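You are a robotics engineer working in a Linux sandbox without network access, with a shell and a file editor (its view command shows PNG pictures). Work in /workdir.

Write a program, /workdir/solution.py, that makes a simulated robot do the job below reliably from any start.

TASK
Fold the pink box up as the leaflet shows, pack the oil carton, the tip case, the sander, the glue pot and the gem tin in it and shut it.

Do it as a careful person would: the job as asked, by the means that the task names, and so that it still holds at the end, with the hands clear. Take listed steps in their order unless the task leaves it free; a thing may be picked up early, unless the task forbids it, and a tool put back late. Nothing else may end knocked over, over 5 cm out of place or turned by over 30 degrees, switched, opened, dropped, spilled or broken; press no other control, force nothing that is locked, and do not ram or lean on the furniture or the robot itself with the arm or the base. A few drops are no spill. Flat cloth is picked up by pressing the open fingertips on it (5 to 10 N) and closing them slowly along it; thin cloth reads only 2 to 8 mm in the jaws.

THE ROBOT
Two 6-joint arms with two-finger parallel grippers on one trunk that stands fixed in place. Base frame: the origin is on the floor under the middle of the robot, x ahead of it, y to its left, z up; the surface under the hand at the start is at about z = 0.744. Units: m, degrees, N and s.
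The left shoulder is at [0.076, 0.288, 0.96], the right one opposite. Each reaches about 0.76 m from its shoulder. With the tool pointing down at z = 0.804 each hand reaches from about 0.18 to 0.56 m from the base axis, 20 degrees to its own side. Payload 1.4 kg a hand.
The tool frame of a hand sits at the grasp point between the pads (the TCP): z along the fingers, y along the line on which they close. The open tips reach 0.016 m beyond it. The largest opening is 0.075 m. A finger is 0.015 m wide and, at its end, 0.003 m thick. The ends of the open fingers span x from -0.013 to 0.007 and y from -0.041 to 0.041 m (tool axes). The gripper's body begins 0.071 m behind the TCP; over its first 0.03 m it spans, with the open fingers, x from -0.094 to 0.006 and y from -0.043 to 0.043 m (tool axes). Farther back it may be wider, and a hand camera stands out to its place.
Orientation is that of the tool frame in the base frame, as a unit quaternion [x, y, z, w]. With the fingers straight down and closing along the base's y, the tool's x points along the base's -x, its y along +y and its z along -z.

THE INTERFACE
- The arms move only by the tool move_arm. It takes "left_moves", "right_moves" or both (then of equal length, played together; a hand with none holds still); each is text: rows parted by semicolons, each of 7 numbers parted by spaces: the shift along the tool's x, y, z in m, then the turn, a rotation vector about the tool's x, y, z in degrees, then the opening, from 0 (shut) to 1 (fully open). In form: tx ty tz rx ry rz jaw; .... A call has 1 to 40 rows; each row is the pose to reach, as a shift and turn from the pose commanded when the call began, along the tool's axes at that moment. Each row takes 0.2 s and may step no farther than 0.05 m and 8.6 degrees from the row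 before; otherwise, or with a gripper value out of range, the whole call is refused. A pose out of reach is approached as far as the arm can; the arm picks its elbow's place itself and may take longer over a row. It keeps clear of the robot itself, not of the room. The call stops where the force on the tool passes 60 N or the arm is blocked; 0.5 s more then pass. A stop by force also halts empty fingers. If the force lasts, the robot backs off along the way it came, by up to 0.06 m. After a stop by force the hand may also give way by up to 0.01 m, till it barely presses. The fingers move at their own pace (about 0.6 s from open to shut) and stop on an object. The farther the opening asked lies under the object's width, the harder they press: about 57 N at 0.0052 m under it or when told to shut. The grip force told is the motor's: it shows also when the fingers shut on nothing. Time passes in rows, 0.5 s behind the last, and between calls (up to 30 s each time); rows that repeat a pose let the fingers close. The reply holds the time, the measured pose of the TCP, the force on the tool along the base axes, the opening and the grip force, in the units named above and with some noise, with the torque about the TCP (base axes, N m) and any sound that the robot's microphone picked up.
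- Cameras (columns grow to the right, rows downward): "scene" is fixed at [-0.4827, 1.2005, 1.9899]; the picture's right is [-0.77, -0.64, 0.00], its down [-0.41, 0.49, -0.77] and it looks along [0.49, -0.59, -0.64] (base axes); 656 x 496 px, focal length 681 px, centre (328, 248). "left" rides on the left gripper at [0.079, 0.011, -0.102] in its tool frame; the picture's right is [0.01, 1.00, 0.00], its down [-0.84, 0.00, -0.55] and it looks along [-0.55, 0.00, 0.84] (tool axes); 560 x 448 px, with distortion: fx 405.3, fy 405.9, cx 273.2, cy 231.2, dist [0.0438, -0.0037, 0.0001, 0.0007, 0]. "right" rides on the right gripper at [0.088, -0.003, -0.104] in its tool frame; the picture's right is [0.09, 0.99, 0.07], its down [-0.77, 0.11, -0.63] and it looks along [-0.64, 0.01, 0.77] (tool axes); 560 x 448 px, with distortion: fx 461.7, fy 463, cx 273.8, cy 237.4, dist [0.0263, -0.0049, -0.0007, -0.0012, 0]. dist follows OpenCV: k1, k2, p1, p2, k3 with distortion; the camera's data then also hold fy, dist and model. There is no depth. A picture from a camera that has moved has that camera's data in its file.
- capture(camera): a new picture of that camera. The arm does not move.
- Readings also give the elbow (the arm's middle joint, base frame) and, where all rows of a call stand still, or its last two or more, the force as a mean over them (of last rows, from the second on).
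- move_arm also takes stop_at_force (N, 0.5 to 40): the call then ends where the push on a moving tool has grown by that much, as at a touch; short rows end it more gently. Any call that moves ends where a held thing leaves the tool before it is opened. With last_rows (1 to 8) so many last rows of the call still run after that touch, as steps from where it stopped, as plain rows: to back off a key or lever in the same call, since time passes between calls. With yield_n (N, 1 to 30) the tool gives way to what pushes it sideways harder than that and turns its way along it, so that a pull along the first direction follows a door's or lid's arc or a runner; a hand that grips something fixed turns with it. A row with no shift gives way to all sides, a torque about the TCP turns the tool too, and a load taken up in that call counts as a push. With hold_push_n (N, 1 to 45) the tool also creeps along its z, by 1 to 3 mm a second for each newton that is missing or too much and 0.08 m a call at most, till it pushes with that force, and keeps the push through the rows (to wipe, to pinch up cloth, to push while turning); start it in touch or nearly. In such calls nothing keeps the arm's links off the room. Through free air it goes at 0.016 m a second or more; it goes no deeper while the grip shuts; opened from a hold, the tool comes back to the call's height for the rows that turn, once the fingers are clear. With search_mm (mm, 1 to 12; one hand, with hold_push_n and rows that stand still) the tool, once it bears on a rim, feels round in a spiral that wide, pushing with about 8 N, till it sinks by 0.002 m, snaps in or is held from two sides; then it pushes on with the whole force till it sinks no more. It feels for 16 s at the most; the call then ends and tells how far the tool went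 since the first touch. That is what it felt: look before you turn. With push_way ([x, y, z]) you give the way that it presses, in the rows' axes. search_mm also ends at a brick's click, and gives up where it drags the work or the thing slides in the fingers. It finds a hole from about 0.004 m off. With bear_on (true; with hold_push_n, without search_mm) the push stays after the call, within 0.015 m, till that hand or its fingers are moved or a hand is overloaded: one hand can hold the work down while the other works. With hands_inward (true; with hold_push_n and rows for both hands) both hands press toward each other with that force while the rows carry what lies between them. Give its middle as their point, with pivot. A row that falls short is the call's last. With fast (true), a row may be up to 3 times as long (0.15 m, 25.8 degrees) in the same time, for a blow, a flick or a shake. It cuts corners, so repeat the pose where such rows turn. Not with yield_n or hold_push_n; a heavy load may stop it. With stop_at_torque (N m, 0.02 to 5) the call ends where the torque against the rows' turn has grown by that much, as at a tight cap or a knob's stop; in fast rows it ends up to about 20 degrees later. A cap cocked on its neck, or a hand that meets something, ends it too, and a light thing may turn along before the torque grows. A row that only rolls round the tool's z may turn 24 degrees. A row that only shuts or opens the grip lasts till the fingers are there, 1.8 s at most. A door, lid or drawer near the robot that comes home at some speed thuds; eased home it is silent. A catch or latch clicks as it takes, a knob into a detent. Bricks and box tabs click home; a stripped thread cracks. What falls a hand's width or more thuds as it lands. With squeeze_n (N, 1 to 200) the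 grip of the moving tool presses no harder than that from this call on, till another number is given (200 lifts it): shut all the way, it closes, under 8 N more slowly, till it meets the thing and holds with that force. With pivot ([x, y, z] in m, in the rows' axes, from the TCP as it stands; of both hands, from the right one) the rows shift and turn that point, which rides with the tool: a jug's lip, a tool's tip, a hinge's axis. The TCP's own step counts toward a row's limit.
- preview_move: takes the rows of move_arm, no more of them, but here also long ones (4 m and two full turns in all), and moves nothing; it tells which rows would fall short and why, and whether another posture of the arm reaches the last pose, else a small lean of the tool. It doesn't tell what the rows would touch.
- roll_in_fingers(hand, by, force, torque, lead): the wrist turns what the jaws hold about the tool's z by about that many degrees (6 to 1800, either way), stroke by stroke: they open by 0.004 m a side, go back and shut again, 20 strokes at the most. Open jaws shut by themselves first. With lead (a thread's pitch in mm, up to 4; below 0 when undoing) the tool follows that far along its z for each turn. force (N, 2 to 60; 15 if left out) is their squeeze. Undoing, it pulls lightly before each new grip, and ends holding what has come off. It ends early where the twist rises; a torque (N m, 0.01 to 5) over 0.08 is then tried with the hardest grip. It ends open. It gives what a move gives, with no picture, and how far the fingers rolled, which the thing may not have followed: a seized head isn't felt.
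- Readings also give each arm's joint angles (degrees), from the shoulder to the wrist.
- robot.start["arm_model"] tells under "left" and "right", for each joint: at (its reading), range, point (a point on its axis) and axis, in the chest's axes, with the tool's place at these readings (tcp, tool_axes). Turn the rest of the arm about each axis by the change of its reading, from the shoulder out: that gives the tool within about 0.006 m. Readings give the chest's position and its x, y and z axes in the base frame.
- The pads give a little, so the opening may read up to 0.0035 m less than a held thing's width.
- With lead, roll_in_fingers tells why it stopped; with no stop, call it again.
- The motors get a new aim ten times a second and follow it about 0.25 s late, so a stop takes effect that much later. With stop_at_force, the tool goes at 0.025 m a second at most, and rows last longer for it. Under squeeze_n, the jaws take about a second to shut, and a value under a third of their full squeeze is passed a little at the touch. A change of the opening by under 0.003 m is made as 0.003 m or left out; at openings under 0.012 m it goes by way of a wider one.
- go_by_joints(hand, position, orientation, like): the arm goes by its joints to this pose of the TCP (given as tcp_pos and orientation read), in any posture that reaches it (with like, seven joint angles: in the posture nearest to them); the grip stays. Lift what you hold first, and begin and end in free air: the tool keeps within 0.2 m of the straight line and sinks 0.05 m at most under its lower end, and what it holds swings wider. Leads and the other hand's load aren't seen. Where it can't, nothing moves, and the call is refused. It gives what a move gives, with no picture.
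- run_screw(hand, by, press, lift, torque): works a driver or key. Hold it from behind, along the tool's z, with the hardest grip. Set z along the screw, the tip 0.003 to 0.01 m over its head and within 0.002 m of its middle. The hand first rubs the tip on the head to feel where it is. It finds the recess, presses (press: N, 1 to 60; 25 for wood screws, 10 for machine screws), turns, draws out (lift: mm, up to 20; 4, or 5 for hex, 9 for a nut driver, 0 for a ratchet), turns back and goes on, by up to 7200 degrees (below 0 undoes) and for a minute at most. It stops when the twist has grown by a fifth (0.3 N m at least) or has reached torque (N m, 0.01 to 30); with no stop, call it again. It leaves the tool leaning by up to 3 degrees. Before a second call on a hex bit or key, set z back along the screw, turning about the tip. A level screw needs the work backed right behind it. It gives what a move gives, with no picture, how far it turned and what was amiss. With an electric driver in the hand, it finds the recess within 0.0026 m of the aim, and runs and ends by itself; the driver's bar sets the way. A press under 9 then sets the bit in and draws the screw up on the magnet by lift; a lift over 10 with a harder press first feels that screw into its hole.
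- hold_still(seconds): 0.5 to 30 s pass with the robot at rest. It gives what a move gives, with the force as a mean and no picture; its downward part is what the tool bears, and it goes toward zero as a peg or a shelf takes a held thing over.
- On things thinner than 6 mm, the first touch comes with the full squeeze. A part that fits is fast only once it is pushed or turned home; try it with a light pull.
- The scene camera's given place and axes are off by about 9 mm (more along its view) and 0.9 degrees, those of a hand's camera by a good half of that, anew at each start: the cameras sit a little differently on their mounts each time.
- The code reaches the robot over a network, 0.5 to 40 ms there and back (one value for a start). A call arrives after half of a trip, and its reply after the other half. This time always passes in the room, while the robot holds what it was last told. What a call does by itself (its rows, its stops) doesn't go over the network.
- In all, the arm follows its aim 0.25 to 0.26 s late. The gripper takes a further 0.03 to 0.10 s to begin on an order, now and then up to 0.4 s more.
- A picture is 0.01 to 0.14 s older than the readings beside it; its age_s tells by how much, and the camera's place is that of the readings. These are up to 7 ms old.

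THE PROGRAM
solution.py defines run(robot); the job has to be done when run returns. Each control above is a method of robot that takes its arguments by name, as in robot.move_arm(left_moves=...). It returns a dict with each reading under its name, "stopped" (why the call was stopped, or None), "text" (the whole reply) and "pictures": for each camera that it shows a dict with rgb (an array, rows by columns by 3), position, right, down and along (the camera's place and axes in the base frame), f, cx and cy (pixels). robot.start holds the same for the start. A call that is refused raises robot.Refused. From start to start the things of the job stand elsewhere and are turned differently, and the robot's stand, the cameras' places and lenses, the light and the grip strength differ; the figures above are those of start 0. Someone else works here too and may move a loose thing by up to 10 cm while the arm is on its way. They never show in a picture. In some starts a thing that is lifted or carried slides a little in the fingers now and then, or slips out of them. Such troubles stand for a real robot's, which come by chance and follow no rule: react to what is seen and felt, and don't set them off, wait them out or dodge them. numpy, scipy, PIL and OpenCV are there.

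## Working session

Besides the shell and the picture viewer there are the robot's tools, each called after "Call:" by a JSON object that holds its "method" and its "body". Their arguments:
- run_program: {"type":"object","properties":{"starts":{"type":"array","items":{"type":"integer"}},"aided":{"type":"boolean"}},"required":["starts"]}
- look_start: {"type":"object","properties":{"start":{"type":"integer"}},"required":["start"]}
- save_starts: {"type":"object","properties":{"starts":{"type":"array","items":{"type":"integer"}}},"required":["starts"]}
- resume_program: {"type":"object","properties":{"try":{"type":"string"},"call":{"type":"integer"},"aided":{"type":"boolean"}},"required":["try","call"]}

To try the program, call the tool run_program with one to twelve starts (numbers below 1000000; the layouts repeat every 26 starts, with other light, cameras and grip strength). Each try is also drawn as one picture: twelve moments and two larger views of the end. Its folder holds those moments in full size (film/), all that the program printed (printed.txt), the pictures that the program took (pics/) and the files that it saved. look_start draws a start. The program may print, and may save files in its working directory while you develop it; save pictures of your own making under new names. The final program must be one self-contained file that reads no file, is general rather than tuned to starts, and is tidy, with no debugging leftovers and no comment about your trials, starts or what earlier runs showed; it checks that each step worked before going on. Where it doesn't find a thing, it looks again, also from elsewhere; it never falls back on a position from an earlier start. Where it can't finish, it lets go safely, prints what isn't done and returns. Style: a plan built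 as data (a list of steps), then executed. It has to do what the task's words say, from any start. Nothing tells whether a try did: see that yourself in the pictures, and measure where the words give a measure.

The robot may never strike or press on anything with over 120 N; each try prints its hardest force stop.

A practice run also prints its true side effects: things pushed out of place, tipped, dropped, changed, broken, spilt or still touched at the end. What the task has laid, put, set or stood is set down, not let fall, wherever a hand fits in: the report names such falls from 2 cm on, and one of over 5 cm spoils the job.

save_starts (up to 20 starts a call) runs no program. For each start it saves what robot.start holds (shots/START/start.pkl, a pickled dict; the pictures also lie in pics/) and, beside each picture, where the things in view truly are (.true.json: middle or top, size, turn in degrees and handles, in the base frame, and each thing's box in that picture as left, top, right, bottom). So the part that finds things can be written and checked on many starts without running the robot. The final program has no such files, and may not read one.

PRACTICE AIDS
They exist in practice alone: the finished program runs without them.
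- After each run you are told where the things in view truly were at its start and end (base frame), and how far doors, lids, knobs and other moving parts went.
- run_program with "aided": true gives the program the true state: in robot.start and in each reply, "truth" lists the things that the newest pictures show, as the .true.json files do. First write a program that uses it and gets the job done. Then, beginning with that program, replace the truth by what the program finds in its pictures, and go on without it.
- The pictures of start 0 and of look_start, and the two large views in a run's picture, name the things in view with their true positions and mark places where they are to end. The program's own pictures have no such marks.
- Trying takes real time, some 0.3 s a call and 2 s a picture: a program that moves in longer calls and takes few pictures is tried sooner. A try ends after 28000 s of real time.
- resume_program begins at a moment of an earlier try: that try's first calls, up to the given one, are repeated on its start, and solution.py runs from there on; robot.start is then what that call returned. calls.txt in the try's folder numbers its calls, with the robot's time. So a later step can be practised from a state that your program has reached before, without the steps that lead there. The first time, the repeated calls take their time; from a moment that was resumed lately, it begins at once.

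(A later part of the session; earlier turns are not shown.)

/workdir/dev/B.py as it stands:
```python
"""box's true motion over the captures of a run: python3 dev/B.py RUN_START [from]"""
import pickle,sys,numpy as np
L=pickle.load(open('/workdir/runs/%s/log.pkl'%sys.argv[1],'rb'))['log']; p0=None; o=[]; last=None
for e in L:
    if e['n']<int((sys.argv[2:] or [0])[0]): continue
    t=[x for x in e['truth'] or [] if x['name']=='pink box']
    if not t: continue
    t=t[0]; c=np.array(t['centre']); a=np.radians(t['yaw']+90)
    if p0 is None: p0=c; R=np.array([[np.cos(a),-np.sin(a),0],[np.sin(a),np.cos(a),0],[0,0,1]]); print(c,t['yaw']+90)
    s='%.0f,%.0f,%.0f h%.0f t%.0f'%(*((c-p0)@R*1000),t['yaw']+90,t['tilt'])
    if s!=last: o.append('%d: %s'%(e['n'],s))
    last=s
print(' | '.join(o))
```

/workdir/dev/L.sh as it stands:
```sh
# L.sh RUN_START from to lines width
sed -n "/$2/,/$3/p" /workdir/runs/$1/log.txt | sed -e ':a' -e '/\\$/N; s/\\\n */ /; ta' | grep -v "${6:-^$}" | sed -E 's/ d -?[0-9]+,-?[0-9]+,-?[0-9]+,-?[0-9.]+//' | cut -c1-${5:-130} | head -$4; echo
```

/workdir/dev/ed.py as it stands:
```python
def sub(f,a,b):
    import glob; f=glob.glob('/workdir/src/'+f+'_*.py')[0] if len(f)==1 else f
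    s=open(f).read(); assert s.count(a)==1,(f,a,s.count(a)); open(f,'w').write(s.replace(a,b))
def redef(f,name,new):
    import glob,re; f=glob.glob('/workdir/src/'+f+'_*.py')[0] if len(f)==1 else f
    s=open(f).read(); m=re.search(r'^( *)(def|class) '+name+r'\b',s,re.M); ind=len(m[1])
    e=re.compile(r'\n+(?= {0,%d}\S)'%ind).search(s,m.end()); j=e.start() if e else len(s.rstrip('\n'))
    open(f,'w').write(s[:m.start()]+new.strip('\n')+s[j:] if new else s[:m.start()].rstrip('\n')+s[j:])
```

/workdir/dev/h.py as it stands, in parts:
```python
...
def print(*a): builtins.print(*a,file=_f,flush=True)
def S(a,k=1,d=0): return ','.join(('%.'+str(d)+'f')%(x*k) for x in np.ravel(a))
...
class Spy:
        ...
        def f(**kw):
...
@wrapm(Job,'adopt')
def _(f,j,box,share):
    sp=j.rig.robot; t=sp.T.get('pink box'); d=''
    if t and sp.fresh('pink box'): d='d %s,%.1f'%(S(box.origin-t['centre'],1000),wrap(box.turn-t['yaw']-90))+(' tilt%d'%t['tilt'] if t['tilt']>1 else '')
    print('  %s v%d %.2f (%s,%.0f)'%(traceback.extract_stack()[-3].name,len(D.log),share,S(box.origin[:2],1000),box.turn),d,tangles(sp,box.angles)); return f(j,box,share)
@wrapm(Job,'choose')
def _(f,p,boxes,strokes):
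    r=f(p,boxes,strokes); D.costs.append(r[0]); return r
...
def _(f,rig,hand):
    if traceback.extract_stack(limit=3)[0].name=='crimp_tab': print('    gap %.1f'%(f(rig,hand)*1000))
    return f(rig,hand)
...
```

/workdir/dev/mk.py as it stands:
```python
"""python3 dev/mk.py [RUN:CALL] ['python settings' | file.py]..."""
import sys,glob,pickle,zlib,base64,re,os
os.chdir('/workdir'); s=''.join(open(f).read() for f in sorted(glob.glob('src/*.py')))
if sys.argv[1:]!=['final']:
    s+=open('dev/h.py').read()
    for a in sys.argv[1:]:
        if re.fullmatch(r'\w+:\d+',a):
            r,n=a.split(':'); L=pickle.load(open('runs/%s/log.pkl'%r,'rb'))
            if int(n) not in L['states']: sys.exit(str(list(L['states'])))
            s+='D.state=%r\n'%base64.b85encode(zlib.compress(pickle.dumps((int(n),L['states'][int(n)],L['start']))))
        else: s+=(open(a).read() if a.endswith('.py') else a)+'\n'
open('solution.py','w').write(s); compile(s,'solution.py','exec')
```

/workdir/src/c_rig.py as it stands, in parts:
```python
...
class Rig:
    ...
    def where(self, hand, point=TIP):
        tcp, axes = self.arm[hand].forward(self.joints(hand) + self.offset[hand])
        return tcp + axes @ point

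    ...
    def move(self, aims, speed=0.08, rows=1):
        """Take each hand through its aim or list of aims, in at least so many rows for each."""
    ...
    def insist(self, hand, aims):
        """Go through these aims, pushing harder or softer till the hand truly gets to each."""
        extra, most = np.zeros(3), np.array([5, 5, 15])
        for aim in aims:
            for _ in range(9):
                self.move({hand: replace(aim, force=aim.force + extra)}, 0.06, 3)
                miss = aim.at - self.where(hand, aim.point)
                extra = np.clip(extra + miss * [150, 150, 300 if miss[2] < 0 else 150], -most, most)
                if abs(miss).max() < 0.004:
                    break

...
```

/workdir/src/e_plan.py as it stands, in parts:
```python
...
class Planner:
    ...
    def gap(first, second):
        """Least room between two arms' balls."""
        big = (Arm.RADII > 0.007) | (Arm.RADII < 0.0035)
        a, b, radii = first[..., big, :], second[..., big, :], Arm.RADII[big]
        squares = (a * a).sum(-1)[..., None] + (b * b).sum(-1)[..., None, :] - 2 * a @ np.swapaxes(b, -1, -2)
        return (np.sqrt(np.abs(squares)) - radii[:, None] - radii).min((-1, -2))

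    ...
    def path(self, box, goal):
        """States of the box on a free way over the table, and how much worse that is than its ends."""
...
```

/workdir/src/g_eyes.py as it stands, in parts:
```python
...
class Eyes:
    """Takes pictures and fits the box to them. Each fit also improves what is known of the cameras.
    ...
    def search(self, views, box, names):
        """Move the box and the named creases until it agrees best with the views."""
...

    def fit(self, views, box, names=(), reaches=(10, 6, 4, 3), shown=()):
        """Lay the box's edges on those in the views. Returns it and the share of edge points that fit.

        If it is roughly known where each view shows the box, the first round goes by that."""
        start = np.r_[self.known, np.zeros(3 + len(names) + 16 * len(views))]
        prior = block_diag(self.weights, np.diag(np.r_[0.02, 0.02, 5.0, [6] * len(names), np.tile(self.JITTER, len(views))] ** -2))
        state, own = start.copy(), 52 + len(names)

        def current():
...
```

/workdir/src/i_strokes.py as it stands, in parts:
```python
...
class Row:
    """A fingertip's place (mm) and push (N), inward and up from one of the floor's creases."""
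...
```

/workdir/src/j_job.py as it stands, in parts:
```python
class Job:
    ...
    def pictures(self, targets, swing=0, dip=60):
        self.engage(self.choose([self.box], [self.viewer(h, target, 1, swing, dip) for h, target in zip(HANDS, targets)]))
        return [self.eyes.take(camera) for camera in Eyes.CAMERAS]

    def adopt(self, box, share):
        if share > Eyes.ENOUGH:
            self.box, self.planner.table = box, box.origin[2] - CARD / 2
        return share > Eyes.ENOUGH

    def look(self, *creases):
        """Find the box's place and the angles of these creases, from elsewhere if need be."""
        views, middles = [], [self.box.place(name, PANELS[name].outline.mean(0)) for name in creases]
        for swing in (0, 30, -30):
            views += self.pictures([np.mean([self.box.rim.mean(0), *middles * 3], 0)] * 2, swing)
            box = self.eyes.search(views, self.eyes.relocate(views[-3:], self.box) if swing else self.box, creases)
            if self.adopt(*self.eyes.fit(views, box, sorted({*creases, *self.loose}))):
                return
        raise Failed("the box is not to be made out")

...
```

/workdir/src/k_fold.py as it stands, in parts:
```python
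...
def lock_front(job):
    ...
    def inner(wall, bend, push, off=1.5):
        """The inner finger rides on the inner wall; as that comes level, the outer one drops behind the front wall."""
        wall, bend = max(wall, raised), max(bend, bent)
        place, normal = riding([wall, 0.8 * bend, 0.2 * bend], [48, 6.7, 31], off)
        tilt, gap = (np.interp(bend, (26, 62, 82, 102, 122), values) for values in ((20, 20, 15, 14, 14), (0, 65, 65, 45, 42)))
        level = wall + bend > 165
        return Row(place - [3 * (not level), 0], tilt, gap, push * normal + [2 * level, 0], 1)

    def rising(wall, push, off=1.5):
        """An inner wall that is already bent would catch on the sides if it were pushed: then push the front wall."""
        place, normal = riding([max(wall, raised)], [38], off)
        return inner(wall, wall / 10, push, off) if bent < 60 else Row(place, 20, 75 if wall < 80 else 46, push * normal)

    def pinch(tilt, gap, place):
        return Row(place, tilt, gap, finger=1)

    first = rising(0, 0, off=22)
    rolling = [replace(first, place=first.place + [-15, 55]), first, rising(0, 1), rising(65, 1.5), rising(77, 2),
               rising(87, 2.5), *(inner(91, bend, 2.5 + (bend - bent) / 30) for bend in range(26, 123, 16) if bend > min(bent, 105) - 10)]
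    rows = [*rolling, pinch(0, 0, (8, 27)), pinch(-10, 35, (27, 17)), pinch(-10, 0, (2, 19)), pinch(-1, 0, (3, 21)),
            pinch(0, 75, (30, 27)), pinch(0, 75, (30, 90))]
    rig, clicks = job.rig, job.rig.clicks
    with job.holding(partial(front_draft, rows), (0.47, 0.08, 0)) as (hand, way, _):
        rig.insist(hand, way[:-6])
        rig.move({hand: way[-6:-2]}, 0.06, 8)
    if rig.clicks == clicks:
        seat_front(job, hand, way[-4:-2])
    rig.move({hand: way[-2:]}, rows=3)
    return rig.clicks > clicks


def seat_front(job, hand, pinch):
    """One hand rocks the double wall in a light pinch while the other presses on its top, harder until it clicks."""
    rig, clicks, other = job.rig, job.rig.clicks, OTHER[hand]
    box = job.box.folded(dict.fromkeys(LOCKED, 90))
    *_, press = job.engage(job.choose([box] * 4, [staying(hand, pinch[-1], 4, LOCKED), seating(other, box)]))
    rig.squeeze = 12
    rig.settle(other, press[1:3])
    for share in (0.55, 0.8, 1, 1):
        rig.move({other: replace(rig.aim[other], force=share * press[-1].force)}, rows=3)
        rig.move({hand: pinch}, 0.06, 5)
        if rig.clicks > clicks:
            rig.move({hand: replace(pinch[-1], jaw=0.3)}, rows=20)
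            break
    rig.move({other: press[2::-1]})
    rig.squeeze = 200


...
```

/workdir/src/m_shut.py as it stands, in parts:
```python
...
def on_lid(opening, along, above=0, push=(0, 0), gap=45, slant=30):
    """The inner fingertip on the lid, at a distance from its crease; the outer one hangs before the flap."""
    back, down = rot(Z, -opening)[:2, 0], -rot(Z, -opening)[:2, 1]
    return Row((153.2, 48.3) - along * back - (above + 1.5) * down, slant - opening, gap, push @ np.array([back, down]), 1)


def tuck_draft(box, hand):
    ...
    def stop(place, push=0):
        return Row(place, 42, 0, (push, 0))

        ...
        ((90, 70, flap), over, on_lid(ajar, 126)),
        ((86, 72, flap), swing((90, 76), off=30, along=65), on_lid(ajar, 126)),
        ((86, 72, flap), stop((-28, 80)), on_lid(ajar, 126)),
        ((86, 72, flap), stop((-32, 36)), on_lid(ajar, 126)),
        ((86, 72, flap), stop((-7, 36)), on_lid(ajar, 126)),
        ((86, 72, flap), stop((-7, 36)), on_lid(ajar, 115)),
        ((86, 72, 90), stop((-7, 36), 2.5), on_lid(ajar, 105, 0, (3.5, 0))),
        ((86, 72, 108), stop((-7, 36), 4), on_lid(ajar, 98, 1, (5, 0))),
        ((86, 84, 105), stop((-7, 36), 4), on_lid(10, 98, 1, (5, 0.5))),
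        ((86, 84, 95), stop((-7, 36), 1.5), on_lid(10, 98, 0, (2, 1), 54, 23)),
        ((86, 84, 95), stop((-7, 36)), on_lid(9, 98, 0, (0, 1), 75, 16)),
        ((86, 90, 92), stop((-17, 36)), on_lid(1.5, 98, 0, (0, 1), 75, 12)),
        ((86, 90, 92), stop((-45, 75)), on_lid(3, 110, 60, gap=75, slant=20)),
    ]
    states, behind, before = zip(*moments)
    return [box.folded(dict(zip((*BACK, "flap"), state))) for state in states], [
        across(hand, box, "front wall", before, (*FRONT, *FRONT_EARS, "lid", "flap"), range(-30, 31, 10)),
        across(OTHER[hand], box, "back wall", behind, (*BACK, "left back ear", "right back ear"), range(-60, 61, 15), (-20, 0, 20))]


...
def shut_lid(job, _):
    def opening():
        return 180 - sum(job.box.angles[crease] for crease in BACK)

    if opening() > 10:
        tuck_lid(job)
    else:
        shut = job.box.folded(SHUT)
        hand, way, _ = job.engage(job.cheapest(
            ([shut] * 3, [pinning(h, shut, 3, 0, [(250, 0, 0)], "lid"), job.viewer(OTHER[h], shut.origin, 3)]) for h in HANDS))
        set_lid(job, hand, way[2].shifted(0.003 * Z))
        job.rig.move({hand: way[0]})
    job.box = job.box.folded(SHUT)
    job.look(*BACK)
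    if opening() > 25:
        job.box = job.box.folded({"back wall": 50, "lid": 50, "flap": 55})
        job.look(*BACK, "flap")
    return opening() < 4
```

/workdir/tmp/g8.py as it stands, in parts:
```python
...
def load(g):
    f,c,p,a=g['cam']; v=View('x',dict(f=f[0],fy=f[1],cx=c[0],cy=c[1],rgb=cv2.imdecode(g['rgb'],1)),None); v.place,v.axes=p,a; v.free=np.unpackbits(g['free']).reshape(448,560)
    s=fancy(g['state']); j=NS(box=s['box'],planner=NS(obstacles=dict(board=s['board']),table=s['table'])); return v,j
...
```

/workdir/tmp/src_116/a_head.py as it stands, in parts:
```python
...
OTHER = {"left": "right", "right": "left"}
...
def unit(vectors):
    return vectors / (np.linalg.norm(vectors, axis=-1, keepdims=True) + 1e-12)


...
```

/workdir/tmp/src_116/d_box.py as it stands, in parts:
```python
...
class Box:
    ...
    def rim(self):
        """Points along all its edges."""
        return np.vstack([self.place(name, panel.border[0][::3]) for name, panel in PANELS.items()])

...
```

View /workdir/tmp/a.png

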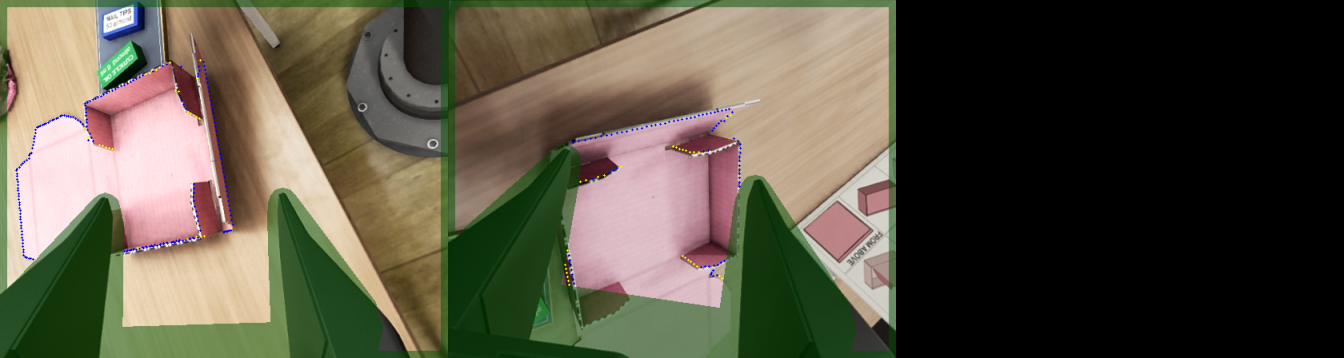

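```bash
cd /workdir && sed -n '757,790p' runs/125_start33/calls.txt | cut -c1-60 | tr '\n' ';'; python3 dev/mk.py 123_start33:756 'D.tries=1
_w=Rig.send
def _s(rig,poses):
    _w(rig,poses); sp=rig.robot; sp.capture(camera="scene"); box=D.job.box; B=rot(Z,box.turn)
    print("    %d"%sp.n,*["%s %s e%s f%s"%(h[0],S((rig.aim[h].about(TIP).at-box.origin)@B,1000),S((rig.where(h,rig.aim[h].point)-rig.aim[h].at)@B,1000),S(rig.aim[h].force@B)) for h in HANDS],tangles(sp))
Rig.send=_s' | tail -1
```

```text
757 1147.5 s preview_move;758 1151.4 s move_arm;759 1158.0 s move_arm;760 1188.5 s hold_still;761 1197.0 s move_arm;762 1201.2 s move_arm;763 1202.3 s move_arm;764 1203.5 s move_arm;765 1204.6 s move_arm;766 1205.8 s move_arm;767 1206.9 s move_arm;768 1207.6 s move_arm;769 1208.7 s move_arm;770 1209.9 s move_arm;771 1211.0 s move_arm;772 1212.1 s move_arm;773 1213.2 s move_arm;774 1214.4 s move_arm;775 1215.5 s move_arm;776 1216.6 s move_arm;777 1217.8 s move_arm;778 1218.9 s move_arm;779 1220.0 s move_arm;780 1250.5 s hold_still;781 1281.0 s hold_still;782 1283.2 s move_arm;783 1284.5 s move_arm;784 1284.6 s preview_move;785 1287.5 s move_arm;786 1287.5 s capture;787 1287.6 s capture;788 1287.6 s capture;789 1288.6 s preview_move;790 1291.2 s move_arm;
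```

Call:
{"method": "resume_program", "body": {"try": "123_start33", "call": 756, "aided": true}}

```text
start 33: the program ran to its end; ended at 1294 s after 63 calls; force stops 0; side effects: none; picture: runs/127_start33/film.png
truly, at the start (base frame, m): pink box middle [0.393, 0.118, 0.743], turned -94.0 degrees; oil carton middle [0.419, -0.286, 0.761], turned 7.0 degrees; pink box inside top [0.395, 0.118, 0.745], turned -94.0 degrees; tip case middle [0.385, -0.242, 0.76], turned 12.0 degrees; sander middle [0.383, -0.169, 0.76], turned -157.0 degrees; glue pot middle [0.345, -0.136, 0.76], turned 142.0 degrees; gem tin middle [0.349, -0.086, 0.76], turned -23.0 degrees; kit goods board middle [0.37, -0.194, 0.746], turned -163.0 degrees; pink box right front ear middle [0.282, 0.005, 0.743], turned to -0.0 degrees (shut 90.0, open 0.0); pink box wall top middle [0.265, 0.127, 0.743], turned to -0.0 degrees (shut 90.0, open 0.0); pink box front wall middle [0.293, 0.125, 0.743], turned to -0.0 degrees (shut 90.0, open 0.0); pink box inner wall middle [0.238, 0.129, 0.743], turned to -0.0 degrees (shut 90.0, open 0.0); pink box right side middle [0.384, -0.002, 0.743], turned to 0.0 degrees (shut 90.0, open 0.0); pink box right back ear middle [0.484, -0.01, 0.743], turned to 0.0 degrees (shut 90.0, open 0.0); pink box left front ear middle [0.3, 0.246, 0.743], turned to -0.0 degrees (shut 90.0, open 0.0); pink box back wall middle [0.494, 0.11, 0.743], turned to -0.0 degrees (shut 90.0, open 0.0)
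truly, at the end (base frame, m): pink box middle [0.346, 0.078, 0.743], turned -19.0 degrees; pink box lid flap middle [0.326, 0.017, 0.793], turned to 91.6 degrees (shut 90.0, open 0.0); pink box lid middle [0.349, 0.086, 0.802], turned to 84.7 degrees (shut 90.0, open 0.0); pink box wall top middle [0.323, 0.009, 0.792], turned to 78.9 degrees (shut 90.0, open 0.0); pink box left lid wing middle [0.261, 0.11, 0.784], turned to 94.2 degrees (shut 90.0, open 0.0); pink box left front ear middle [0.259, 0.03, 0.768], turned to 89.6 degrees (shut 90.0, open 0.0); pink box inner wall middle [0.324, 0.012, 0.769], turned to 100.1 degrees (shut 90.0, open 0.0); pink box front wall middle [0.322, 0.006, 0.767], turned to 89.5 degrees (shut 90.0, open 0.0); pink box left side middle [0.254, 0.109, 0.767], turned to 89.1 degrees (shut 90.0, open 0.0); pink box left back ear middle [0.303, 0.17, 0.768], turned to 89.3 degrees (shut 90.0, open 0.0); pink box back wall middle [0.371, 0.152, 0.767], turned to 86.6 degrees (shut 90.0, open 0.0); pink box right lid wing middle [0.433, 0.052, 0.784], turned to 93.4 degrees (shut 90.0, open 0.0); pink box right side middle [0.438, 0.048, 0.767], turned to 90.3 degrees (shut 90.0, open 0.0); kit goods board middle [0.37, -0.193, 0.746], turned -163.0 degrees
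truly, parts that move: pink box right front ear turns from 90 (shut) to 0 (open) degrees: -0 at the start, -0 to -0 on the way, -0 at the end; pink box wall top turns from 90 (shut) to 0 (open) degrees: -0 at the start, -0 to 79 on the way, 78.9 at the end; pink box front wall turns from 90 (shut) to 0 (open) degrees: -0 at the start, -0 to 89.6 on the way, 89.5 at the end; pink box inner wall turns from 90 (shut) to 0 (open) degrees: -0 at the start, -0 to 100.2 on the way, 100.1 at the end; pink box right side turns from 90 (shut) to 0 (open) degrees: 0 at the start, 0 to 90.3 on the way, 90.3 at the end; pink box right back ear turns from 90 (shut) to 0 (open) degrees: 0 at the start, 0 to 92 on the way, 89.4 at the end; pink box left front ear turns from 90 (shut) to 0 (open) degrees: -0 at the start, -0 to 89.6 on the way, 89.6 at the end; pink box back wall turns from 90 (shut) to 0 (open) degrees: -0 at the start, -0 to 90.6 on the way, 86.6 at the end
```

```bash
cd /workdir && cut -c1-130 runs/127_start33/log.txt | head -40; python3 dev/B.py 127_start33
```

```text
== lid #756 t1147 cpu0
 > tuck_draft #756
  .stand right -,0.6 rej0 1s
    759 l 165,0,70 e1,-3,-0 f0,0,0 r -122,0,75 e-1,1,1 f0,0,0 LFE=90 FW=90 WT=79 IW=100 BW=37 LID=41 LW=95 RW=94 FL=66
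    761 l -1,0,67 e10,-3,-6 f-0,-0,-2 r -81,-0,22 e-3,0,-4 f2,-0,0 LBE=94 BW=91 LID=82 FL=61
    765 l 84,0,36 e-1,0,2 f-4,-0,0 r -36,-0,82 e3,-2,2 f5,-0,-2 LBE=89 RBE=89 BW=85 LID=75 FL=103
    767 l 84,0,36 e-1,0,2 f-4,-0,0 r -41,0,60 e4,-2,0 f5,0,-1 LID=85 FL=109
    769 l 84,0,36 e-1,-1,2 f-2,-0,0 r -46,0,61 e7,-2,2 f2,-0,-1 FL=92
    771 l 84,0,36 e-1,-1,2 f-2,-0,0 r -46,0,61 e7,-2,1 f2,-0,-2 
    773 l 84,0,36 e-1,-1,1 f-2,-0,0 r -46,0,61 e6,-2,-1 f2,-0,-3 
    775 l 84,0,36 e-3,1,1 f0,0,0 r -57,0,61 e1,-1,-3 f-0,-0,-2 
    777 l 94,0,36 e-0,-0,-1 f0,0,0 r -57,0,61 e2,-1,-2 f-0,-0,-2 
    779 l 94,0,36 e-0,-0,-1 f0,0,0 r -58,-0,46 e3,-2,14 f0,0,-1 
    781 l 94,0,36 e-0,-0,-1 f0,0,0 r -58,-0,46 e2,-1,13 f0,0,-2 
    783 l 94,0,36 e-0,-0,-1 f0,0,0 r -58,-0,46 e3,-1,13 f0,0,-3 
    785 l 94,0,36 e-0,-0,-1 f0,0,0 r -58,-0,46 e3,0,12 f0,0,-4 
    787 l 94,0,36 e-0,-0,-1 f0,0,0 r -58,-0,46 e2,-1,12 f0,0,-5 
    789 l 94,0,36 e-0,-0,-1 f0,0,0 r -58,-0,46 e2,-2,12 f0,0,-6 
    791 l 94,0,36 e-0,-0,-1 f0,0,0 r -58,-0,46 e1,-2,12 f0,0,-7 
    793 l 94,0,36 e-0,-0,-1 f0,0,0 r -58,-0,46 e2,-1,12 f0,0,-8 
    795 l 94,0,36 e-0,-0,-1 f0,0,0 r -58,-0,46 e2,-1,12 f0,0,-9 
    797 l 94,0,36 e-0,-0,-1 f0,0,0 r -58,-0,46 e2,-1,11 f0,0,-10 
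    799 l 94,0,36 e-0,-0,-1 f0,0,0 r -58,-0,46 e2,0,11 f0,0,-11 
    803 l 94,0,36 e-0,-0,-1 f0,0,0 r -58,-0,56 e3,-0,5 f0,0,0 
    805 l 122,0,75 e-0,-2,1 f0,0,0 r -66,0,105 e0,-1,1 f0,0,0 
    808 l 78,77,217 e-1,0,1 f0,0,0 r -69,42,210 e-1,-0,-1 f0,0,0 LS=89
  look v26 0.90 (350,75,70) d 4,-3,-2,-1.1 LS=90/89 RS=90/90 LFE=90/90 RFE=90/? LBE=98/89 RBE=91/? FW=90/90 WT=90/79 IW=90/100 BW=
GAVE UP lid
    815 l 103,77,219 e0,-0,1 f0,0,0 r -45,42,208 e-1,1,-0 f0,0,0 RS=90
    817 l 103,77,219 e0,-0,1 f0,0,0 r -45,42,208 e-1,1,-0 f0,0,0 
== end #819 t1294 cpu3
[0.355 0.103 0.743] 72.0
759: 0,0,0 h72 t0 | 761: -4,-1,0 h71 t0 | 765: -1,-0,0 h73 t0 | 767: 0,0,0 h73 t0 | 775: -25,0,0 h72 t0 | 805: -27,1,0 h71 t0
```

```bash
cd /workdir && for r in runs/118_start* runs/123_start*; do python3 - "$r" <<'E'
import sys,re,pickle
r=sys.argv[1]; t=open(r+'/log.txt').read()
m=re.search(r'== front wall(.*?)== back wall',t,re.S)
if m:
    try: L=pickle.load(open(r+'/log.pkl','rb'))['log']
    except Exception: sys.exit()
    o=[]
    for e in L:
        T={x['name']:x.get('now') for x in e['truth'] or []}
        if e['step'] not in ('blank',) and T.get('pink box wall top',0)>60 and 'pink box inner wall' in T:
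            s='%.0f/%.0f'%(T['pink box wall top'],T['pink box inner wall'])
            if not o or o[-1]!=s: o.append(s)
    print(r[5:],'seated' if 'settle' in m[1] else 'pinch only',o[:1],o[-1:])
E
done
```

```text
118_start27 seated ['93/87'] ['88/91']
118_start36 seated ['93/86'] ['87/92']
118_start39 seated ['93/86'] ['88/92']
118_start40 seated ['93/86'] ['89/90']
118_start44 seated ['93/86'] ['88/91']
118_start47 seated ['93/86'] ['89/90']
118_start51 seated ['86/93'] ['81/98']
123_start32 seated ['81/98'] ['81/98']
123_start33 seated ['81/98'] ['79/100']
123_start34 seated ['89/90'] ['85/94']
123_start35 seated ['89/90'] ['86/93']
123_start45 seated ['80/100'] ['79/100']
123_start50 seated ['81/98'] ['79/100']
```

```bash
cd /workdir && python3 - <<'E'
import sys; sys.path.insert(0,'dev')
from ed import *
sub('m',"""        ((86, 84, 105), stop((-7, 36), 4), on_lid(10, 98, 1, (5, 0.5))),
        ((86, 84, 95), stop((-7, 36), 1.5), on_lid(10, 98, 0, (2, 1), 54, 23)),
        ((86, 84, 95), stop((-7, 36)), on_lid(9, 98, 0, (0, 1), 75, 16)),
        ((86, 90, 92), stop((-17, 36)), on_lid(1.5, 98, 0, (0, 1), 75, 12)),
""","""        ((86, 84, 105), stop((-7, 36), 4), on_lid(10.5, 98, 1, (5, 0.5))),
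        ((86, 84, 95), stop((-7, 36), 1), on_lid(10.5, 98, 0, (1.5, 1), 49, 13)),
        ((86, 84, 95), stop((-7, 36)), on_lid(9, 98, 0, (0, 1), 75, 8)),
        ((86, 90, 92), stop((-17, 36)), on_lid(1.5, 98, 0, (0, 1), 75, 2)),
""")
sub('m',"if opening() > 10:","if opening() > 13:")
sub('c','''        """Go through these aims, pushing harder or softer till the hand truly gets to each."""
        extra, most = np.zeros(3), np.array([5, 5, 15])
        for aim in aims:
''','''        """Go through these aims, pushing harder or softer till the hand truly gets to each.

        What it needs more along one aim's push, it needs along the next one's too."""
        extra, most = np.zeros(3), np.array([5, 5, 15])
        for before, aim in zip(aims[:1] + aims, aims):
            extra = np.clip(extra @ unit(before.force) * unit(aim.force), -most, most)
''')
sub('j',"""        for swing in (0, 30, -30):
            views += self.pictures([np.mean([self.box.rim.mean(0), *middles * 3], 0)] * 2, swing)
""","""        targets = [np.mean([self.box.rim.mean(0), *middles * 3], 0)] * 2
        if "inner wall" in creases:  # which may stand edge-on to the usual views
            views += self.pictures(targets, 20, 38)
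        for swing in (0, 30, -30):
            views += self.pictures(targets, swing)
""")
sub('k',"""    if rig.clicks == clicks:
        seat_front(job, hand, way[-4:-2])
""","""    if rig.gap(hand) < 0.02:
        seat_front(job, hand, way[-4:-2])
""")
sub('k',"presses on its top, harder until it clicks.","presses on its top, harder and harder.")
sub('k',"""        if rig.clicks > clicks:
            rig.move({hand: replace(pinch[-1], jaw=0.3)}, rows=20)
            break
""","""    if rig.clicks > clicks:
        rig.move({hand: replace(pinch[-1], jaw=0.3)}, rows=20)
""")
sub('k',"def seat_front(job, hand, pinch):","def seat_front(job, hand, pinch, clicks):")
sub('k',"seat_front(job, hand, way[-4:-2])","seat_front(job, hand, way[-4:-2], clicks)")
sub('k',"rig, clicks, other = job.rig, job.rig.clicks, OTHER[hand]","rig, other = job.rig, OTHER[hand]")
E
grep -n "def unit" -A3 src/a_head.py
python3 dev/mk.py 123_start33:756 'D.tries=2' | tail -1
```

```text
45:def unit(vectors):
46-    return vectors / (np.linalg.norm(vectors, axis=-1, keepdims=True) + 1e-12)
47-
48-
```

Call:
{"method": "resume_program", "body": {"try": "123_start33", "call": 756, "aided": true}}

```text
start 33: the program ran to its end; ended at 1279 s after 24 calls; force stops 0; side effects: none; picture: runs/128_start33/film.png
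truly, at the start (base frame, m): pink box middle [0.393, 0.118, 0.743], turned -94.0 degrees; oil carton middle [0.419, -0.286, 0.761], turned 7.0 degrees; pink box inside top [0.395, 0.118, 0.745], turned -94.0 degrees; tip case middle [0.385, -0.242, 0.76], turned 12.0 degrees; sander middle [0.383, -0.169, 0.76], turned -157.0 degrees; glue pot middle [0.345, -0.136, 0.76], turned 142.0 degrees; gem tin middle [0.349, -0.086, 0.76], turned -23.0 degrees; kit goods board middle [0.37, -0.194, 0.746], turned -163.0 degrees; pink box right front ear middle [0.282, 0.005, 0.743], turned to -0.0 degrees (shut 90.0, open 0.0); pink box wall top middle [0.265, 0.127, 0.743], turned to -0.0 degrees (shut 90.0, open 0.0); pink box front wall middle [0.293, 0.125, 0.743], turned to -0.0 degrees (shut 90.0, open 0.0); pink box inner wall middle [0.238, 0.129, 0.743], turned to -0.0 degrees (shut 90.0, open 0.0); pink box right side middle [0.384, -0.002, 0.743], turned to 0.0 degrees (shut 90.0, open 0.0); pink box right back ear middle [0.484, -0.01, 0.743], turned to 0.0 degrees (shut 90.0, open 0.0); pink box left front ear middle [0.3, 0.246, 0.743], turned to -0.0 degrees (shut 90.0, open 0.0); pink box back wall middle [0.494, 0.11, 0.743], turned to -0.0 degrees (shut 90.0, open 0.0)
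truly, at the end (base frame, m): pink box middle [0.351, 0.093, 0.743], turned -17.0 degrees; pink box inside top [0.352, 0.094, 0.745], turned -17.0 degrees; pink box wall top middle [0.33, 0.022, 0.792], turned to 78.9 degrees (shut 90.0, open 0.0); pink box lid middle [0.353, 0.099, 0.79], turned to 93.6 degrees (shut 90.0, open 0.0); pink box left front ear middle [0.265, 0.042, 0.768], turned to 89.6 degrees (shut 90.0, open 0.0); pink box lid flap middle [0.332, 0.03, 0.769], turned to 86.1 degrees (shut 90.0, open 0.0); pink box inner wall middle [0.331, 0.026, 0.769], turned to 100.1 degrees (shut 90.0, open 0.0); pink box front wall middle [0.329, 0.019, 0.767], turned to 89.5 degrees (shut 90.0, open 0.0); pink box left back ear middle [0.306, 0.183, 0.767], turned to 89.4 degrees (shut 90.0, open 0.0); pink box left lid wing middle [0.266, 0.123, 0.772], turned to 94.2 degrees (shut 90.0, open 0.0); pink box left side middle [0.259, 0.121, 0.767], turned to 89.4 degrees (shut 90.0, open 0.0); pink box back wall middle [0.374, 0.167, 0.767], turned to 87.5 degrees (shut 90.0, open 0.0); pink box right lid wing middle [0.439, 0.07, 0.772], turned to 93.5 degrees (shut 90.0, open 0.0); pink box right side middle [0.443, 0.064, 0.767], turned to 90.3 degrees (shut 90.0, open 0.0); kit goods board middle [0.37, -0.193, 0.746], turned -163.0 degrees
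truly, parts that move: pink box right front ear turns from 90 (shut) to 0 (open) degrees: -0 at the start, -0 to -0 on the way, -0 at the end; pink box wall top turns from 90 (shut) to 0 (open) degrees: -0 at the start, -0 to 79 on the way, 78.9 at the end; pink box front wall turns from 90 (shut) to 0 (open) degrees: -0 at the start, -0 to 89.5 on the way, 89.5 at the end; pink box inner wall turns from 90 (shut) to 0 (open) degrees: -0 at the start, -0 to 100.1 on the way, 100.1 at the end; pink box right side turns from 90 (shut) to 0 (open) degrees: 0 at the start, 0 to 90.3 on the way, 90.3 at the end; pink box right back ear turns from 90 (shut) to 0 (open) degrees: 0 at the start, 0 to 92 on the way, 89.4 at the end; pink box left front ear turns from 90 (shut) to 0 (open) degrees: -0 at the start, -0 to 89.6 on the way, 89.6 at the end; pink box back wall turns from 90 (shut) to 0 (open) degrees: -0 at the start, -0 to 90.6 on the way, 87.5 at the end
```

```bash
cd /workdir && cut -c1-190 runs/128_start33/log.txt | head; python3 dev/mk.py 123_start42:319 'D.tries=2;D.stop="back wall";D.verbose=("front_draft",);D.snap=("scene",);D.brief=True' | tail -1
```

```text
== lid #756 t1147 cpu0
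 > tuck_draft #756
  .stand right -,0.6 rej0 1s
  look v3 0.92 (356,88,71) d 5,-5,-2,-1.6 LS=90/89 RS=90/90 LFE=90/90 RFE=90/? LBE=99/89 RBE=91/? FW=90/90 WT=90/79 IW=90/100 BW=86/88 LID=95/94 LW=103/94 RW=93/94 FL=88/86
== end #780 t1279 cpu2
```

Call:
{"method": "resume_program", "body": {"try": "123_start42", "call": 319, "aided": true}}

```text
start 42: the program ran to its end; ended at 699 s after 268 calls; force stops 0; side effects: none; picture: runs/129_start42/film.png
truly, at the start (base frame, m): pink box middle [0.443, 0.248, 0.735], turned -100.0 degrees; oil carton middle [0.475, 0.006, 0.753], turned 3.0 degrees; pink box inside top [0.445, 0.248, 0.737], turned -100.0 degrees; tip case middle [0.451, -0.056, 0.75], turned 158.0 degrees; sander middle [0.409, -0.113, 0.752], turned -175.0 degrees; glue pot middle [0.366, -0.218, 0.751], turned -100.0 degrees; gem tin middle [0.434, -0.16, 0.752], turned 41.0 degrees; pink box right front ear middle [0.321, 0.147, 0.735], turned to -0.0 degrees (shut 90.0, open 0.0); pink box right side middle [0.422, 0.129, 0.735], turned to 0.0 degrees (shut 90.0, open 0.0); pink box front wall middle [0.344, 0.266, 0.735], turned to -0.0 degrees (shut 90.0, open 0.0); pink box wall top middle [0.317, 0.27, 0.735], turned to -0.0 degrees (shut 90.0, open 0.0); pink box inner wall middle [0.29, 0.275, 0.735], turned to -0.0 degrees (shut 90.0, open 0.0); pink box right back ear middle [0.521, 0.112, 0.735], turned to 0.0 degrees (shut 90.0, open 0.0); pink box back wall middle [0.542, 0.231, 0.735], turned to -0.0 degrees (shut 90.0, open 0.0); pink box left front ear middle [0.363, 0.384, 0.735], turned to -0.0 degrees (shut 90.0, open 0.0); pink box left side middle [0.464, 0.367, 0.735], turned to 0.0 degrees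 (shut 90.0, open 0.0)
truly, at the end (base frame, m): pink box middle [0.528, 0.161, 0.735], turned -99.0 degrees; oil carton middle [0.475, 0.006, 0.753], turned 3.0 degrees; pink box inside top [0.529, 0.16, 0.737], turned -99.0 degrees; tip case middle [0.451, -0.056, 0.75], turned 158.0 degrees; sander middle [0.409, -0.113, 0.752], turned -175.0 degrees; glue pot middle [0.366, -0.218, 0.751], turned -100.0 degrees; gem tin middle [0.434, -0.16, 0.752], turned 41.0 degrees; pink box right front ear middle [0.445, 0.101, 0.764], turned to 91.7 degrees (shut 90.0, open 0.0); pink box right side middle [0.511, 0.061, 0.759], turned to 79.2 degrees (shut 90.0, open 0.0); pink box inner wall middle [0.394, 0.183, 0.774], turned to 1.9 degrees (shut 90.0, open 0.0); pink box wall top middle [0.405, 0.181, 0.749], turned to 51.8 degrees (shut 90.0, open 0.0); pink box front wall middle [0.429, 0.177, 0.741], turned to 13.1 degrees (shut 90.0, open 0.0); pink box left front ear middle [0.468, 0.241, 0.761], turned to 91.8 degrees (shut 90.0, open 0.0); pink box right back ear middle [0.587, 0.076, 0.764], turned to 92.5 degrees (shut 90.0, open 0.0); kit goods board middle [0.435, -0.109, 0.738], turned -17.0 degrees; pink box left side middle [0.544, 0.258, 0.759], turned to 86.0 degrees (shut 90.0, open 0.0)
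truly, parts that move: pink box right front ear turns from 90 (shut) to 0 (open) degrees: -0 at the start, -0 to 101.6 on the way, 91.7 at the end; pink box right side turns from 90 (shut) to 0 (open) degrees: 0 at the start, 0 to 89.9 on the way, 79.2 at the end; pink box front wall turns from 90 (shut) to 0 (open) degrees: -0 at the start, -0 to 91.3 on the way, 13.1 at the end; pink box wall top turns from 90 (shut) to 0 (open) degrees: -0 at the start, -0 to 92.6 on the way, 51.8 at the end; pink box inner wall turns from 90 (shut) to 0 (open) degrees: -0 at the start, -4.5 to 21.5 on the way, 1.9 at the end; pink box right back ear turns from 90 (shut) to 0 (open) degrees: 0 at the start, 0 to 92.9 on the way, 92.5 at the end; pink box back wall turns from 90 (shut) to 0 (open) degrees: -0 at the start, -1.2 to -0 on the way, -0.1 at the end; pink box left front ear turns from 90 (shut) to 0 (open) degrees: -0 at the start, -0 to 114.2 on the way, 91.8 at the end
```

```bash
cd /workdir && bash dev/L.sh 129_start42 '== front' '== end' 30 1500
```

```text
== front wall #319 t486 cpu0
 > front_draft #319
  .stand right 3.0,0.9 rej0 0s
     0,0,-2 LS=84 LFE=92 RFE=92 LBE=92 RBE=93 FW=42  1,-1,-2   1,1,-5 LS=89 RS=85  glance v6 0.90 (455,170,-10) LS=89/89 RS=84/85 LFE=92/92 RFE=91/92 LBE=92/92 RBE=95/93 FW=42/42 WT=3/1
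     -0,-1,-2   -0,-3,-3   2,2,7 FW=51  -0,-2,3   -10,-2,-6 FW=63  0,2,5 FW=68 WT=3  0,1,4   -2,-4,-1   1,-1,-0 FW=78 IW=3  -2,0,-2 FW=86  -9,1,-1 FW=91 WT=8 IW=6  -6,1,-2   -5,1,-1 LFE=97 WT=11  -3,1,-1 LFE=103 IW=9  -1,-1,2 LFE=110 WT=26 IW=13  1,-2,-1 WT=51  1,-2,-0 WT=66  16,-7,-3 RS=87 LFE=94 WT=75 IW=22  8,-6,-9 RS=90 LFE=91 FW=83 WT=88  6,-4,-9   5,-3,-7   -18,14,-2 RS=85 FW=51 IW=16  -10,3,-9 FW=48 WT=59 IW=10  -5,2,-6 FW=54 WT=54  3,-0,-4 FW=64 WT=50  4,-0,-4   -5,2,1 FW=69  -3,2,1   -4,3,8 WT=53  -4,2,7   -11,1,2 FW=56 WT=64  -11,1,1   -11,1,1   -10,0,1   -11,0,1   -11,0,-0   -11,0,-1   -26,2,15 RS=79 WT=46 IW=-3  -14,8,15 WT=72 IW=6  -27,9,22 FW=44 WT=65 IW=-4  -31,8,18 FW=40 WT=60  14,4,5 LS=85 FW=44 WT=54  -1,1,-1 FW=41  -1,-0,-1   off right -10,13,19
     -0,-1,-2 RFE=84 WT=51 IW=-1  -0,0,-7   settle 0,0,0 e -0,0,-7  -0,-1,-23 FW=37  -5,10,14 LFE=99 FW=32 WT=68  -4,11,14 LFE=92 WT=59  0,0,-32 FW=23 WT=66 IW=2  -3,9,8 LFE=105 WT=74  -5,9,7 WT=67  3,0,-36 LFE=109  -4,10,6 LFE=112 FW=19 WT=75  -6,9,4 WT=69  3,0,-37   -4,9,6 WT=76  -6,9,5 WT=70  -5,0,-12 LFE=92  -1,1,2   -0,0,-0   2,2,1 RFE=93 FW=31 WT=48  1,-0,1   look v75 0.46 (465,169,-7) LS=85/84 RS=78/79 FW=81/31 WT=106/48 IW=43/2
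 > front_draft #469
  .stand right -,0.2 rej1 1s
     -1,1,-1   -1,1,-3   -1,1,-6 LS=90  glance v81 0.52 (465,171,-7) LS=90/90 LFE=86/92 FW=73/31
     1,0,-0   -1,1,0   0,-0,2 FW=38  1,1,2   4,1,3 FW=43  4,2,6 FW=50  -0,-2,1 FW=43  -3,-0,5 FW=31 WT=52  -3,-1,1 FW=25 WT=59  -1,-1,1 WT=61  10,2,10 FW=72 WT=26 IW=-4  -2,2,4 RFE=102 FW=43 WT=49 IW=1  18,5,22 RFE=92 FW=75 WT=31 IW=-4  22,4,21 FW=84 WT=6  0,1,-2 LS=86  -2,1,-2   1,1,0   off right 21,2,21
     2,-2,24 WT=8 IW=-1  3,-3,32   3,-4,30   2,-4,29   1,-5,32   settle -2,4,0 e -1,-1,32  -1,-4,27   !! 530 stopped in row 5 (right hand): the held thing left the tool; the commanded pose is now the measured one
     -2,1,-2 FW=1 WT=92 IW=10  -4,-0,-3 WT=88 IW=6  -34,2,-22   -1,1,-2 WT=92  -5,1,-3 WT=88  -34,3,-23   -0,1,-2 WT=93  -5,1,-3 WT=88  -34,3,-23   -0,1,-2 WT=92  -4,1,-3 WT=89  -19,4,-15 FW=5 WT=80  -1,1,-1   2,2,-6   1,-1,-6 FW=13 WT=52 IW=2  1,-1,-3   look v126 0.44 (482,171,-9) LS=87/86 FW=65/13 WT=13/52 IW=102/2
  look v129 0.47 (486,170,-9) LFE=78/92 FW=58/13
GAVE UP front wall
     2,1,2   2,1,2   == end #587 t699 cpu22
```

```bash
cd /workdir && cat runs/118_*/log.txt runs/123_*/log.txt | python3 -c "
import sys,re,numpy as np
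R={'look':[], 'glance':[]}
for l in sys.stdin:
    m=re.search(r'(look|glance) v\d+ ([\d.]+) \S+ d (\S+)(.*)',l)
    if not m: continue
    d=np.array(m[3].split(','),float); e=[abs(int(a)-int(b)) for a,b in re.findall(r'=(-?\d+)/(-?\d+)',m[4])]
    R[m[1]].append((float(m[2]),np.hypot(*d[:2]),max(e or [0])))
for k,v in R.items():
    v=np.array(v); g=(v[:,1]<12)&(v[:,2]<15); print(k,len(v),'good',np.percentile(v[g,0],[0,1,5,25,50]),'bad',[(a,int(b),int(c)) for a,b,c in v[~g].tolist()][:30])
"; grep -n "ENOUGH\|\.fit(" src/*.py | cut -c1-150
```

```text
look 605 good [0.61   0.6702 0.75   0.825  0.86  ] bad [(0.27, 39, 17), (0.02, 156, 0), (0.08, 383, 0), (0.02, 305, 0), (0.03, 157, 0), (0.02, 324, 0), (0.03, 302, 0), (0.03, 155, 0), (0.01, 335, 0), (0.05, 335, 0), (0.03, 157, 0), (0.03, 324, 0), (0.03, 299, 0), (0.03, 155, 0), (0.06, 370, 0), (0.04, 321, 0), (0.04, 156, 0), (0.03, 326, 0), (0.03, 303, 0), (0.03, 155, 0), (0.02, 328, 0), (0.02, 322, 0), (0.02, 157, 0), (0.03, 323, 0), (0.03, 331, 0), (0.04, 156, 0), (0.02, 322, 0), (0.04, 306, 0), (0.52, 5, 31), (0.51, 18, 23)]
glance 506 good [0.28   0.5741 0.67   0.77   0.84  ] bad [(0.1, 48, 3), (0.07, 43, 6), (0.03, 56, 0), (0.04, 55, 0), (0.02, 55, 0), (0.03, 55, 0), (0.02, 55, 0), (0.03, 44, 0), (0.03, 55, 0), (0.03, 56, 0), (0.32, 13, 21), (0.16, 20, 6), (0.82, 5, 15), (0.83, 5, 15), (0.81, 6, 15), (0.86, 6, 15), (0.86, 6, 16), (0.87, 6, 15), (0.87, 5, 16), (0.85, 6, 17), (0.87, 7, 17), (0.85, 5, 17), (0.89, 8, 16), (0.75, 9, 40), (0.69, 8, 41), (0.75, 10, 18), (0.74, 12, 6), (0.9, 6, 18), (0.93, 12, 0), (0.9, 12, 0)]
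src/g_eyes.py:15:    ENOUGH = 0.45  # share of the edges that a good fit explains
src/g_eyes.py:176:        if share > self.ENOUGH:
src/j_job.py:50:        if share > Eyes.ENOUGH:
src/j_job.py:52:        return share > Eyes.ENOUGH
src/j_job.py:63:            if self.adopt(*self.eyes.fit(views, box, sorted({*creases, *self.loose}))):
src/j_job.py:72:        if not self.adopt(*self.eyes.fit(views, box, sorted({*creases, *self.loose}), (20, 12, 8, 5, 3))):
src/k_fold.py:22:        if not job.adopt(*eyes.fit(close, blank, (), (30, 30, 20, 12, 8, 5, 3, 3), shown)):
```

```bash
cd /workdir && python3 - <<'E'
import sys; sys.path.insert(0,'dev')
from ed import *
sub('g',"reaches=(10, 6, 4, 3), shown=()):","reaches=(10, 6, 4, 3), shown=(), enough=ENOUGH):")
sub('g',"if share > self.ENOUGH:","if share > enough:")
sub('j',"""    def adopt(self, box, share):
        if share > Eyes.ENOUGH:""","""    def adopt(self, box, share, enough=Eyes.ENOUGH):
        if share > enough:""")
sub('j',"return share > Eyes.ENOUGH","return share > enough")
sub('j',"for swing in (0, 30, -30):","for swing, enough in ((0, 0.7), (30, 0.6), (-30, Eyes.ENOUGH)):")
sub('j',"if self.adopt(*self.eyes.fit(views, box, sorted({*creases, *self.loose}))):","if self.adopt(*self.eyes.fit(views, box, sorted({*creases, *self.loose}), enough=enough), enough):")
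sub('k',"""        tilt, gap = (np.interp(bend, (26, 62, 82, 102, 122), values) for values in ((20, 20, 15, 14, 14), (0, 65, 65, 45, 42)))
        level = wall + bend > 165
        return Row(place - [3 * (not level), 0], tilt, gap, push * normal + [2 * level, 0], 1)
""","""        tilt, gap, inward = (np.interp(bend, (26, 62, 76, 88, 96, 108, 122), values) for values in (
            (20, 20, 16, 15, 14, 14, 14), (0, 65, 65, 60, 46, 44, 42), (0, 0, 0, 0.7, 0.9, 2, 2)))
        return Row(place - [3 - 1.5 * inward, 0], tilt, gap, push * normal + [inward, 0], 1)
""")
sub('k',"""               rising(87, 2.5), *(inner(91, bend, 2.5 + (bend - bent) / 30) for bend in range(26, 123, 16) if bend > min(bent, 105) - 10)]
""","""               rising(87, 2.5), *(inner(91, bend, 2.5 + (bend - bent) / 30) for bend in bends)]
""")
sub('k',"""    first = rising(0, 0, off=22)
""","""    first, bends = rising(0, 0, off=22), [bend for bend in (26, 42, 58, 74, 88, 96, 108, 122) if bend > min(bent, 105) - 10]
""")
sub('k',"    if rig.gap(hand) < 0.02:\n","    if 0.005 < rig.gap(hand) < 0.018 and np.linalg.norm(rig.where(hand) - way[-3].at) < 0.018:\n")
s=open('dev/h.py').read()
s=s.replace("def _(f,j,box,share):","def _(f,j,box,share,*a):").replace("return f(j,box,share)","return f(j,box,share,*a)")
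s=s.replace("""=='crimp_tab': print('    gap %.1f'%(f(rig,hand)*1000))""",""" in ('crimp_tab','lock_front'): print('    gap %.1f'%(f(rig,hand)*1000),S(rig.where(hand)-rig.aim[hand].at,1000))""")
open('dev/h.py','w').write(s)
E
python3 dev/mk.py 123_start42:319 'D.tries=1;D.stop="back wall";D.verbose=("front_draft",);D.snap=("scene",);D.brief=True' | tail -1
```

```text
(no output)
```

Call:
{"method": "resume_program", "body": {"try": "123_start42", "call": 319, "aided": true}}

```text
start 42: the program ran to its end; ended at 589 s after 135 calls; force stops 0; side effects: none; picture: runs/130_start42/film.png
truly, at the start (base frame, m): pink box middle [0.443, 0.248, 0.735], turned -100.0 degrees; oil carton middle [0.475, 0.006, 0.753], turned 3.0 degrees; pink box inside top [0.445, 0.248, 0.737], turned -100.0 degrees; tip case middle [0.451, -0.056, 0.75], turned 158.0 degrees; sander middle [0.409, -0.113, 0.752], turned -175.0 degrees; glue pot middle [0.366, -0.218, 0.751], turned -100.0 degrees; gem tin middle [0.434, -0.16, 0.752], turned 41.0 degrees; pink box right front ear middle [0.321, 0.147, 0.735], turned to -0.0 degrees (shut 90.0, open 0.0); pink box right side middle [0.422, 0.129, 0.735], turned to 0.0 degrees (shut 90.0, open 0.0); pink box front wall middle [0.344, 0.266, 0.735], turned to -0.0 degrees (shut 90.0, open 0.0); pink box wall top middle [0.317, 0.27, 0.735], turned to -0.0 degrees (shut 90.0, open 0.0); pink box inner wall middle [0.29, 0.275, 0.735], turned to -0.0 degrees (shut 90.0, open 0.0); pink box right back ear middle [0.521, 0.112, 0.735], turned to 0.0 degrees (shut 90.0, open 0.0); pink box back wall middle [0.542, 0.231, 0.735], turned to -0.0 degrees (shut 90.0, open 0.0); pink box left front ear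 middle [0.363, 0.384, 0.735], turned to -0.0 degrees (shut 90.0, open 0.0); pink box left side middle [0.464, 0.367, 0.735], turned to 0.0 degrees (shut 90.0, open 0.0)
truly, at the end (base frame, m): pink box middle [0.465, 0.165, 0.735], turned -100.0 degrees; oil carton middle [0.475, 0.006, 0.753], turned 3.0 degrees; pink box inside top [0.466, 0.164, 0.737], turned -100.0 degrees; tip case middle [0.451, -0.056, 0.75], turned 158.0 degrees; sander middle [0.409, -0.113, 0.752], turned -175.0 degrees; glue pot middle [0.366, -0.218, 0.751], turned -100.0 degrees; gem tin middle [0.434, -0.16, 0.752], turned 41.0 degrees; pink box wall top middle [0.392, 0.177, 0.783], turned to 89.9 degrees (shut 90.0, open 0.0); pink box right side middle [0.448, 0.069, 0.759], turned to 89.5 degrees (shut 90.0, open 0.0); pink box right back ear middle [0.524, 0.084, 0.76], turned to 92.8 degrees (shut 90.0, open 0.0); pink box inner wall middle [0.396, 0.177, 0.76], turned to 89.3 degrees (shut 90.0, open 0.0); pink box front wall middle [0.389, 0.178, 0.759], turned to 89.4 degrees (shut 90.0, open 0.0); pink box right front ear middle [0.381, 0.111, 0.76], turned to 89.6 degrees (shut 90.0, open 0.0); pink box left side middle [0.481, 0.26, 0.759], turned to 89.2 degrees (shut 90.0, open 0.0); pink box left back ear middle [0.548, 0.221, 0.76], turned to 91.7 degrees (shut 90.0, open 0.0); pink box back wall middle [0.564, 0.148, 0.735], turned to -0.1 degrees (shut 90.0, open 0.0)
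truly, parts that move: pink box right front ear turns from 90 (shut) to 0 (open) degrees: -0 at the start, -0 to 92.1 on the way, 89.6 at the end; pink box right side turns from 90 (shut) to 0 (open) degrees: 0 at the start, 0 to 90.3 on the way, 89.5 at the end; pink box front wall turns from 90 (shut) to 0 (open) degrees: -0 at the start, -0 to 91.3 on the way, 89.4 at the end; pink box wall top turns from 90 (shut) to 0 (open) degrees: -0 at the start, -0 to 97.1 on the way, 89.9 at the end; pink box inner wall turns from 90 (shut) to 0 (open) degrees: -0 at the start, -0 to 113.2 on the way, 89.3 at the end; pink box right back ear turns from 90 (shut) to 0 (open) degrees: 0 at the start, 0 to 92.9 on the way, 92.8 at the end; pink box back wall turns from 90 (shut) to 0 (open) degrees: -0 at the start, -0.9 to -0 on the way, -0.1 at the end; pink box left front ear turns from 90 (shut) to 0 (open) degrees: -0 at the start, -0 to 110 on the way, 89.6 at the end
```

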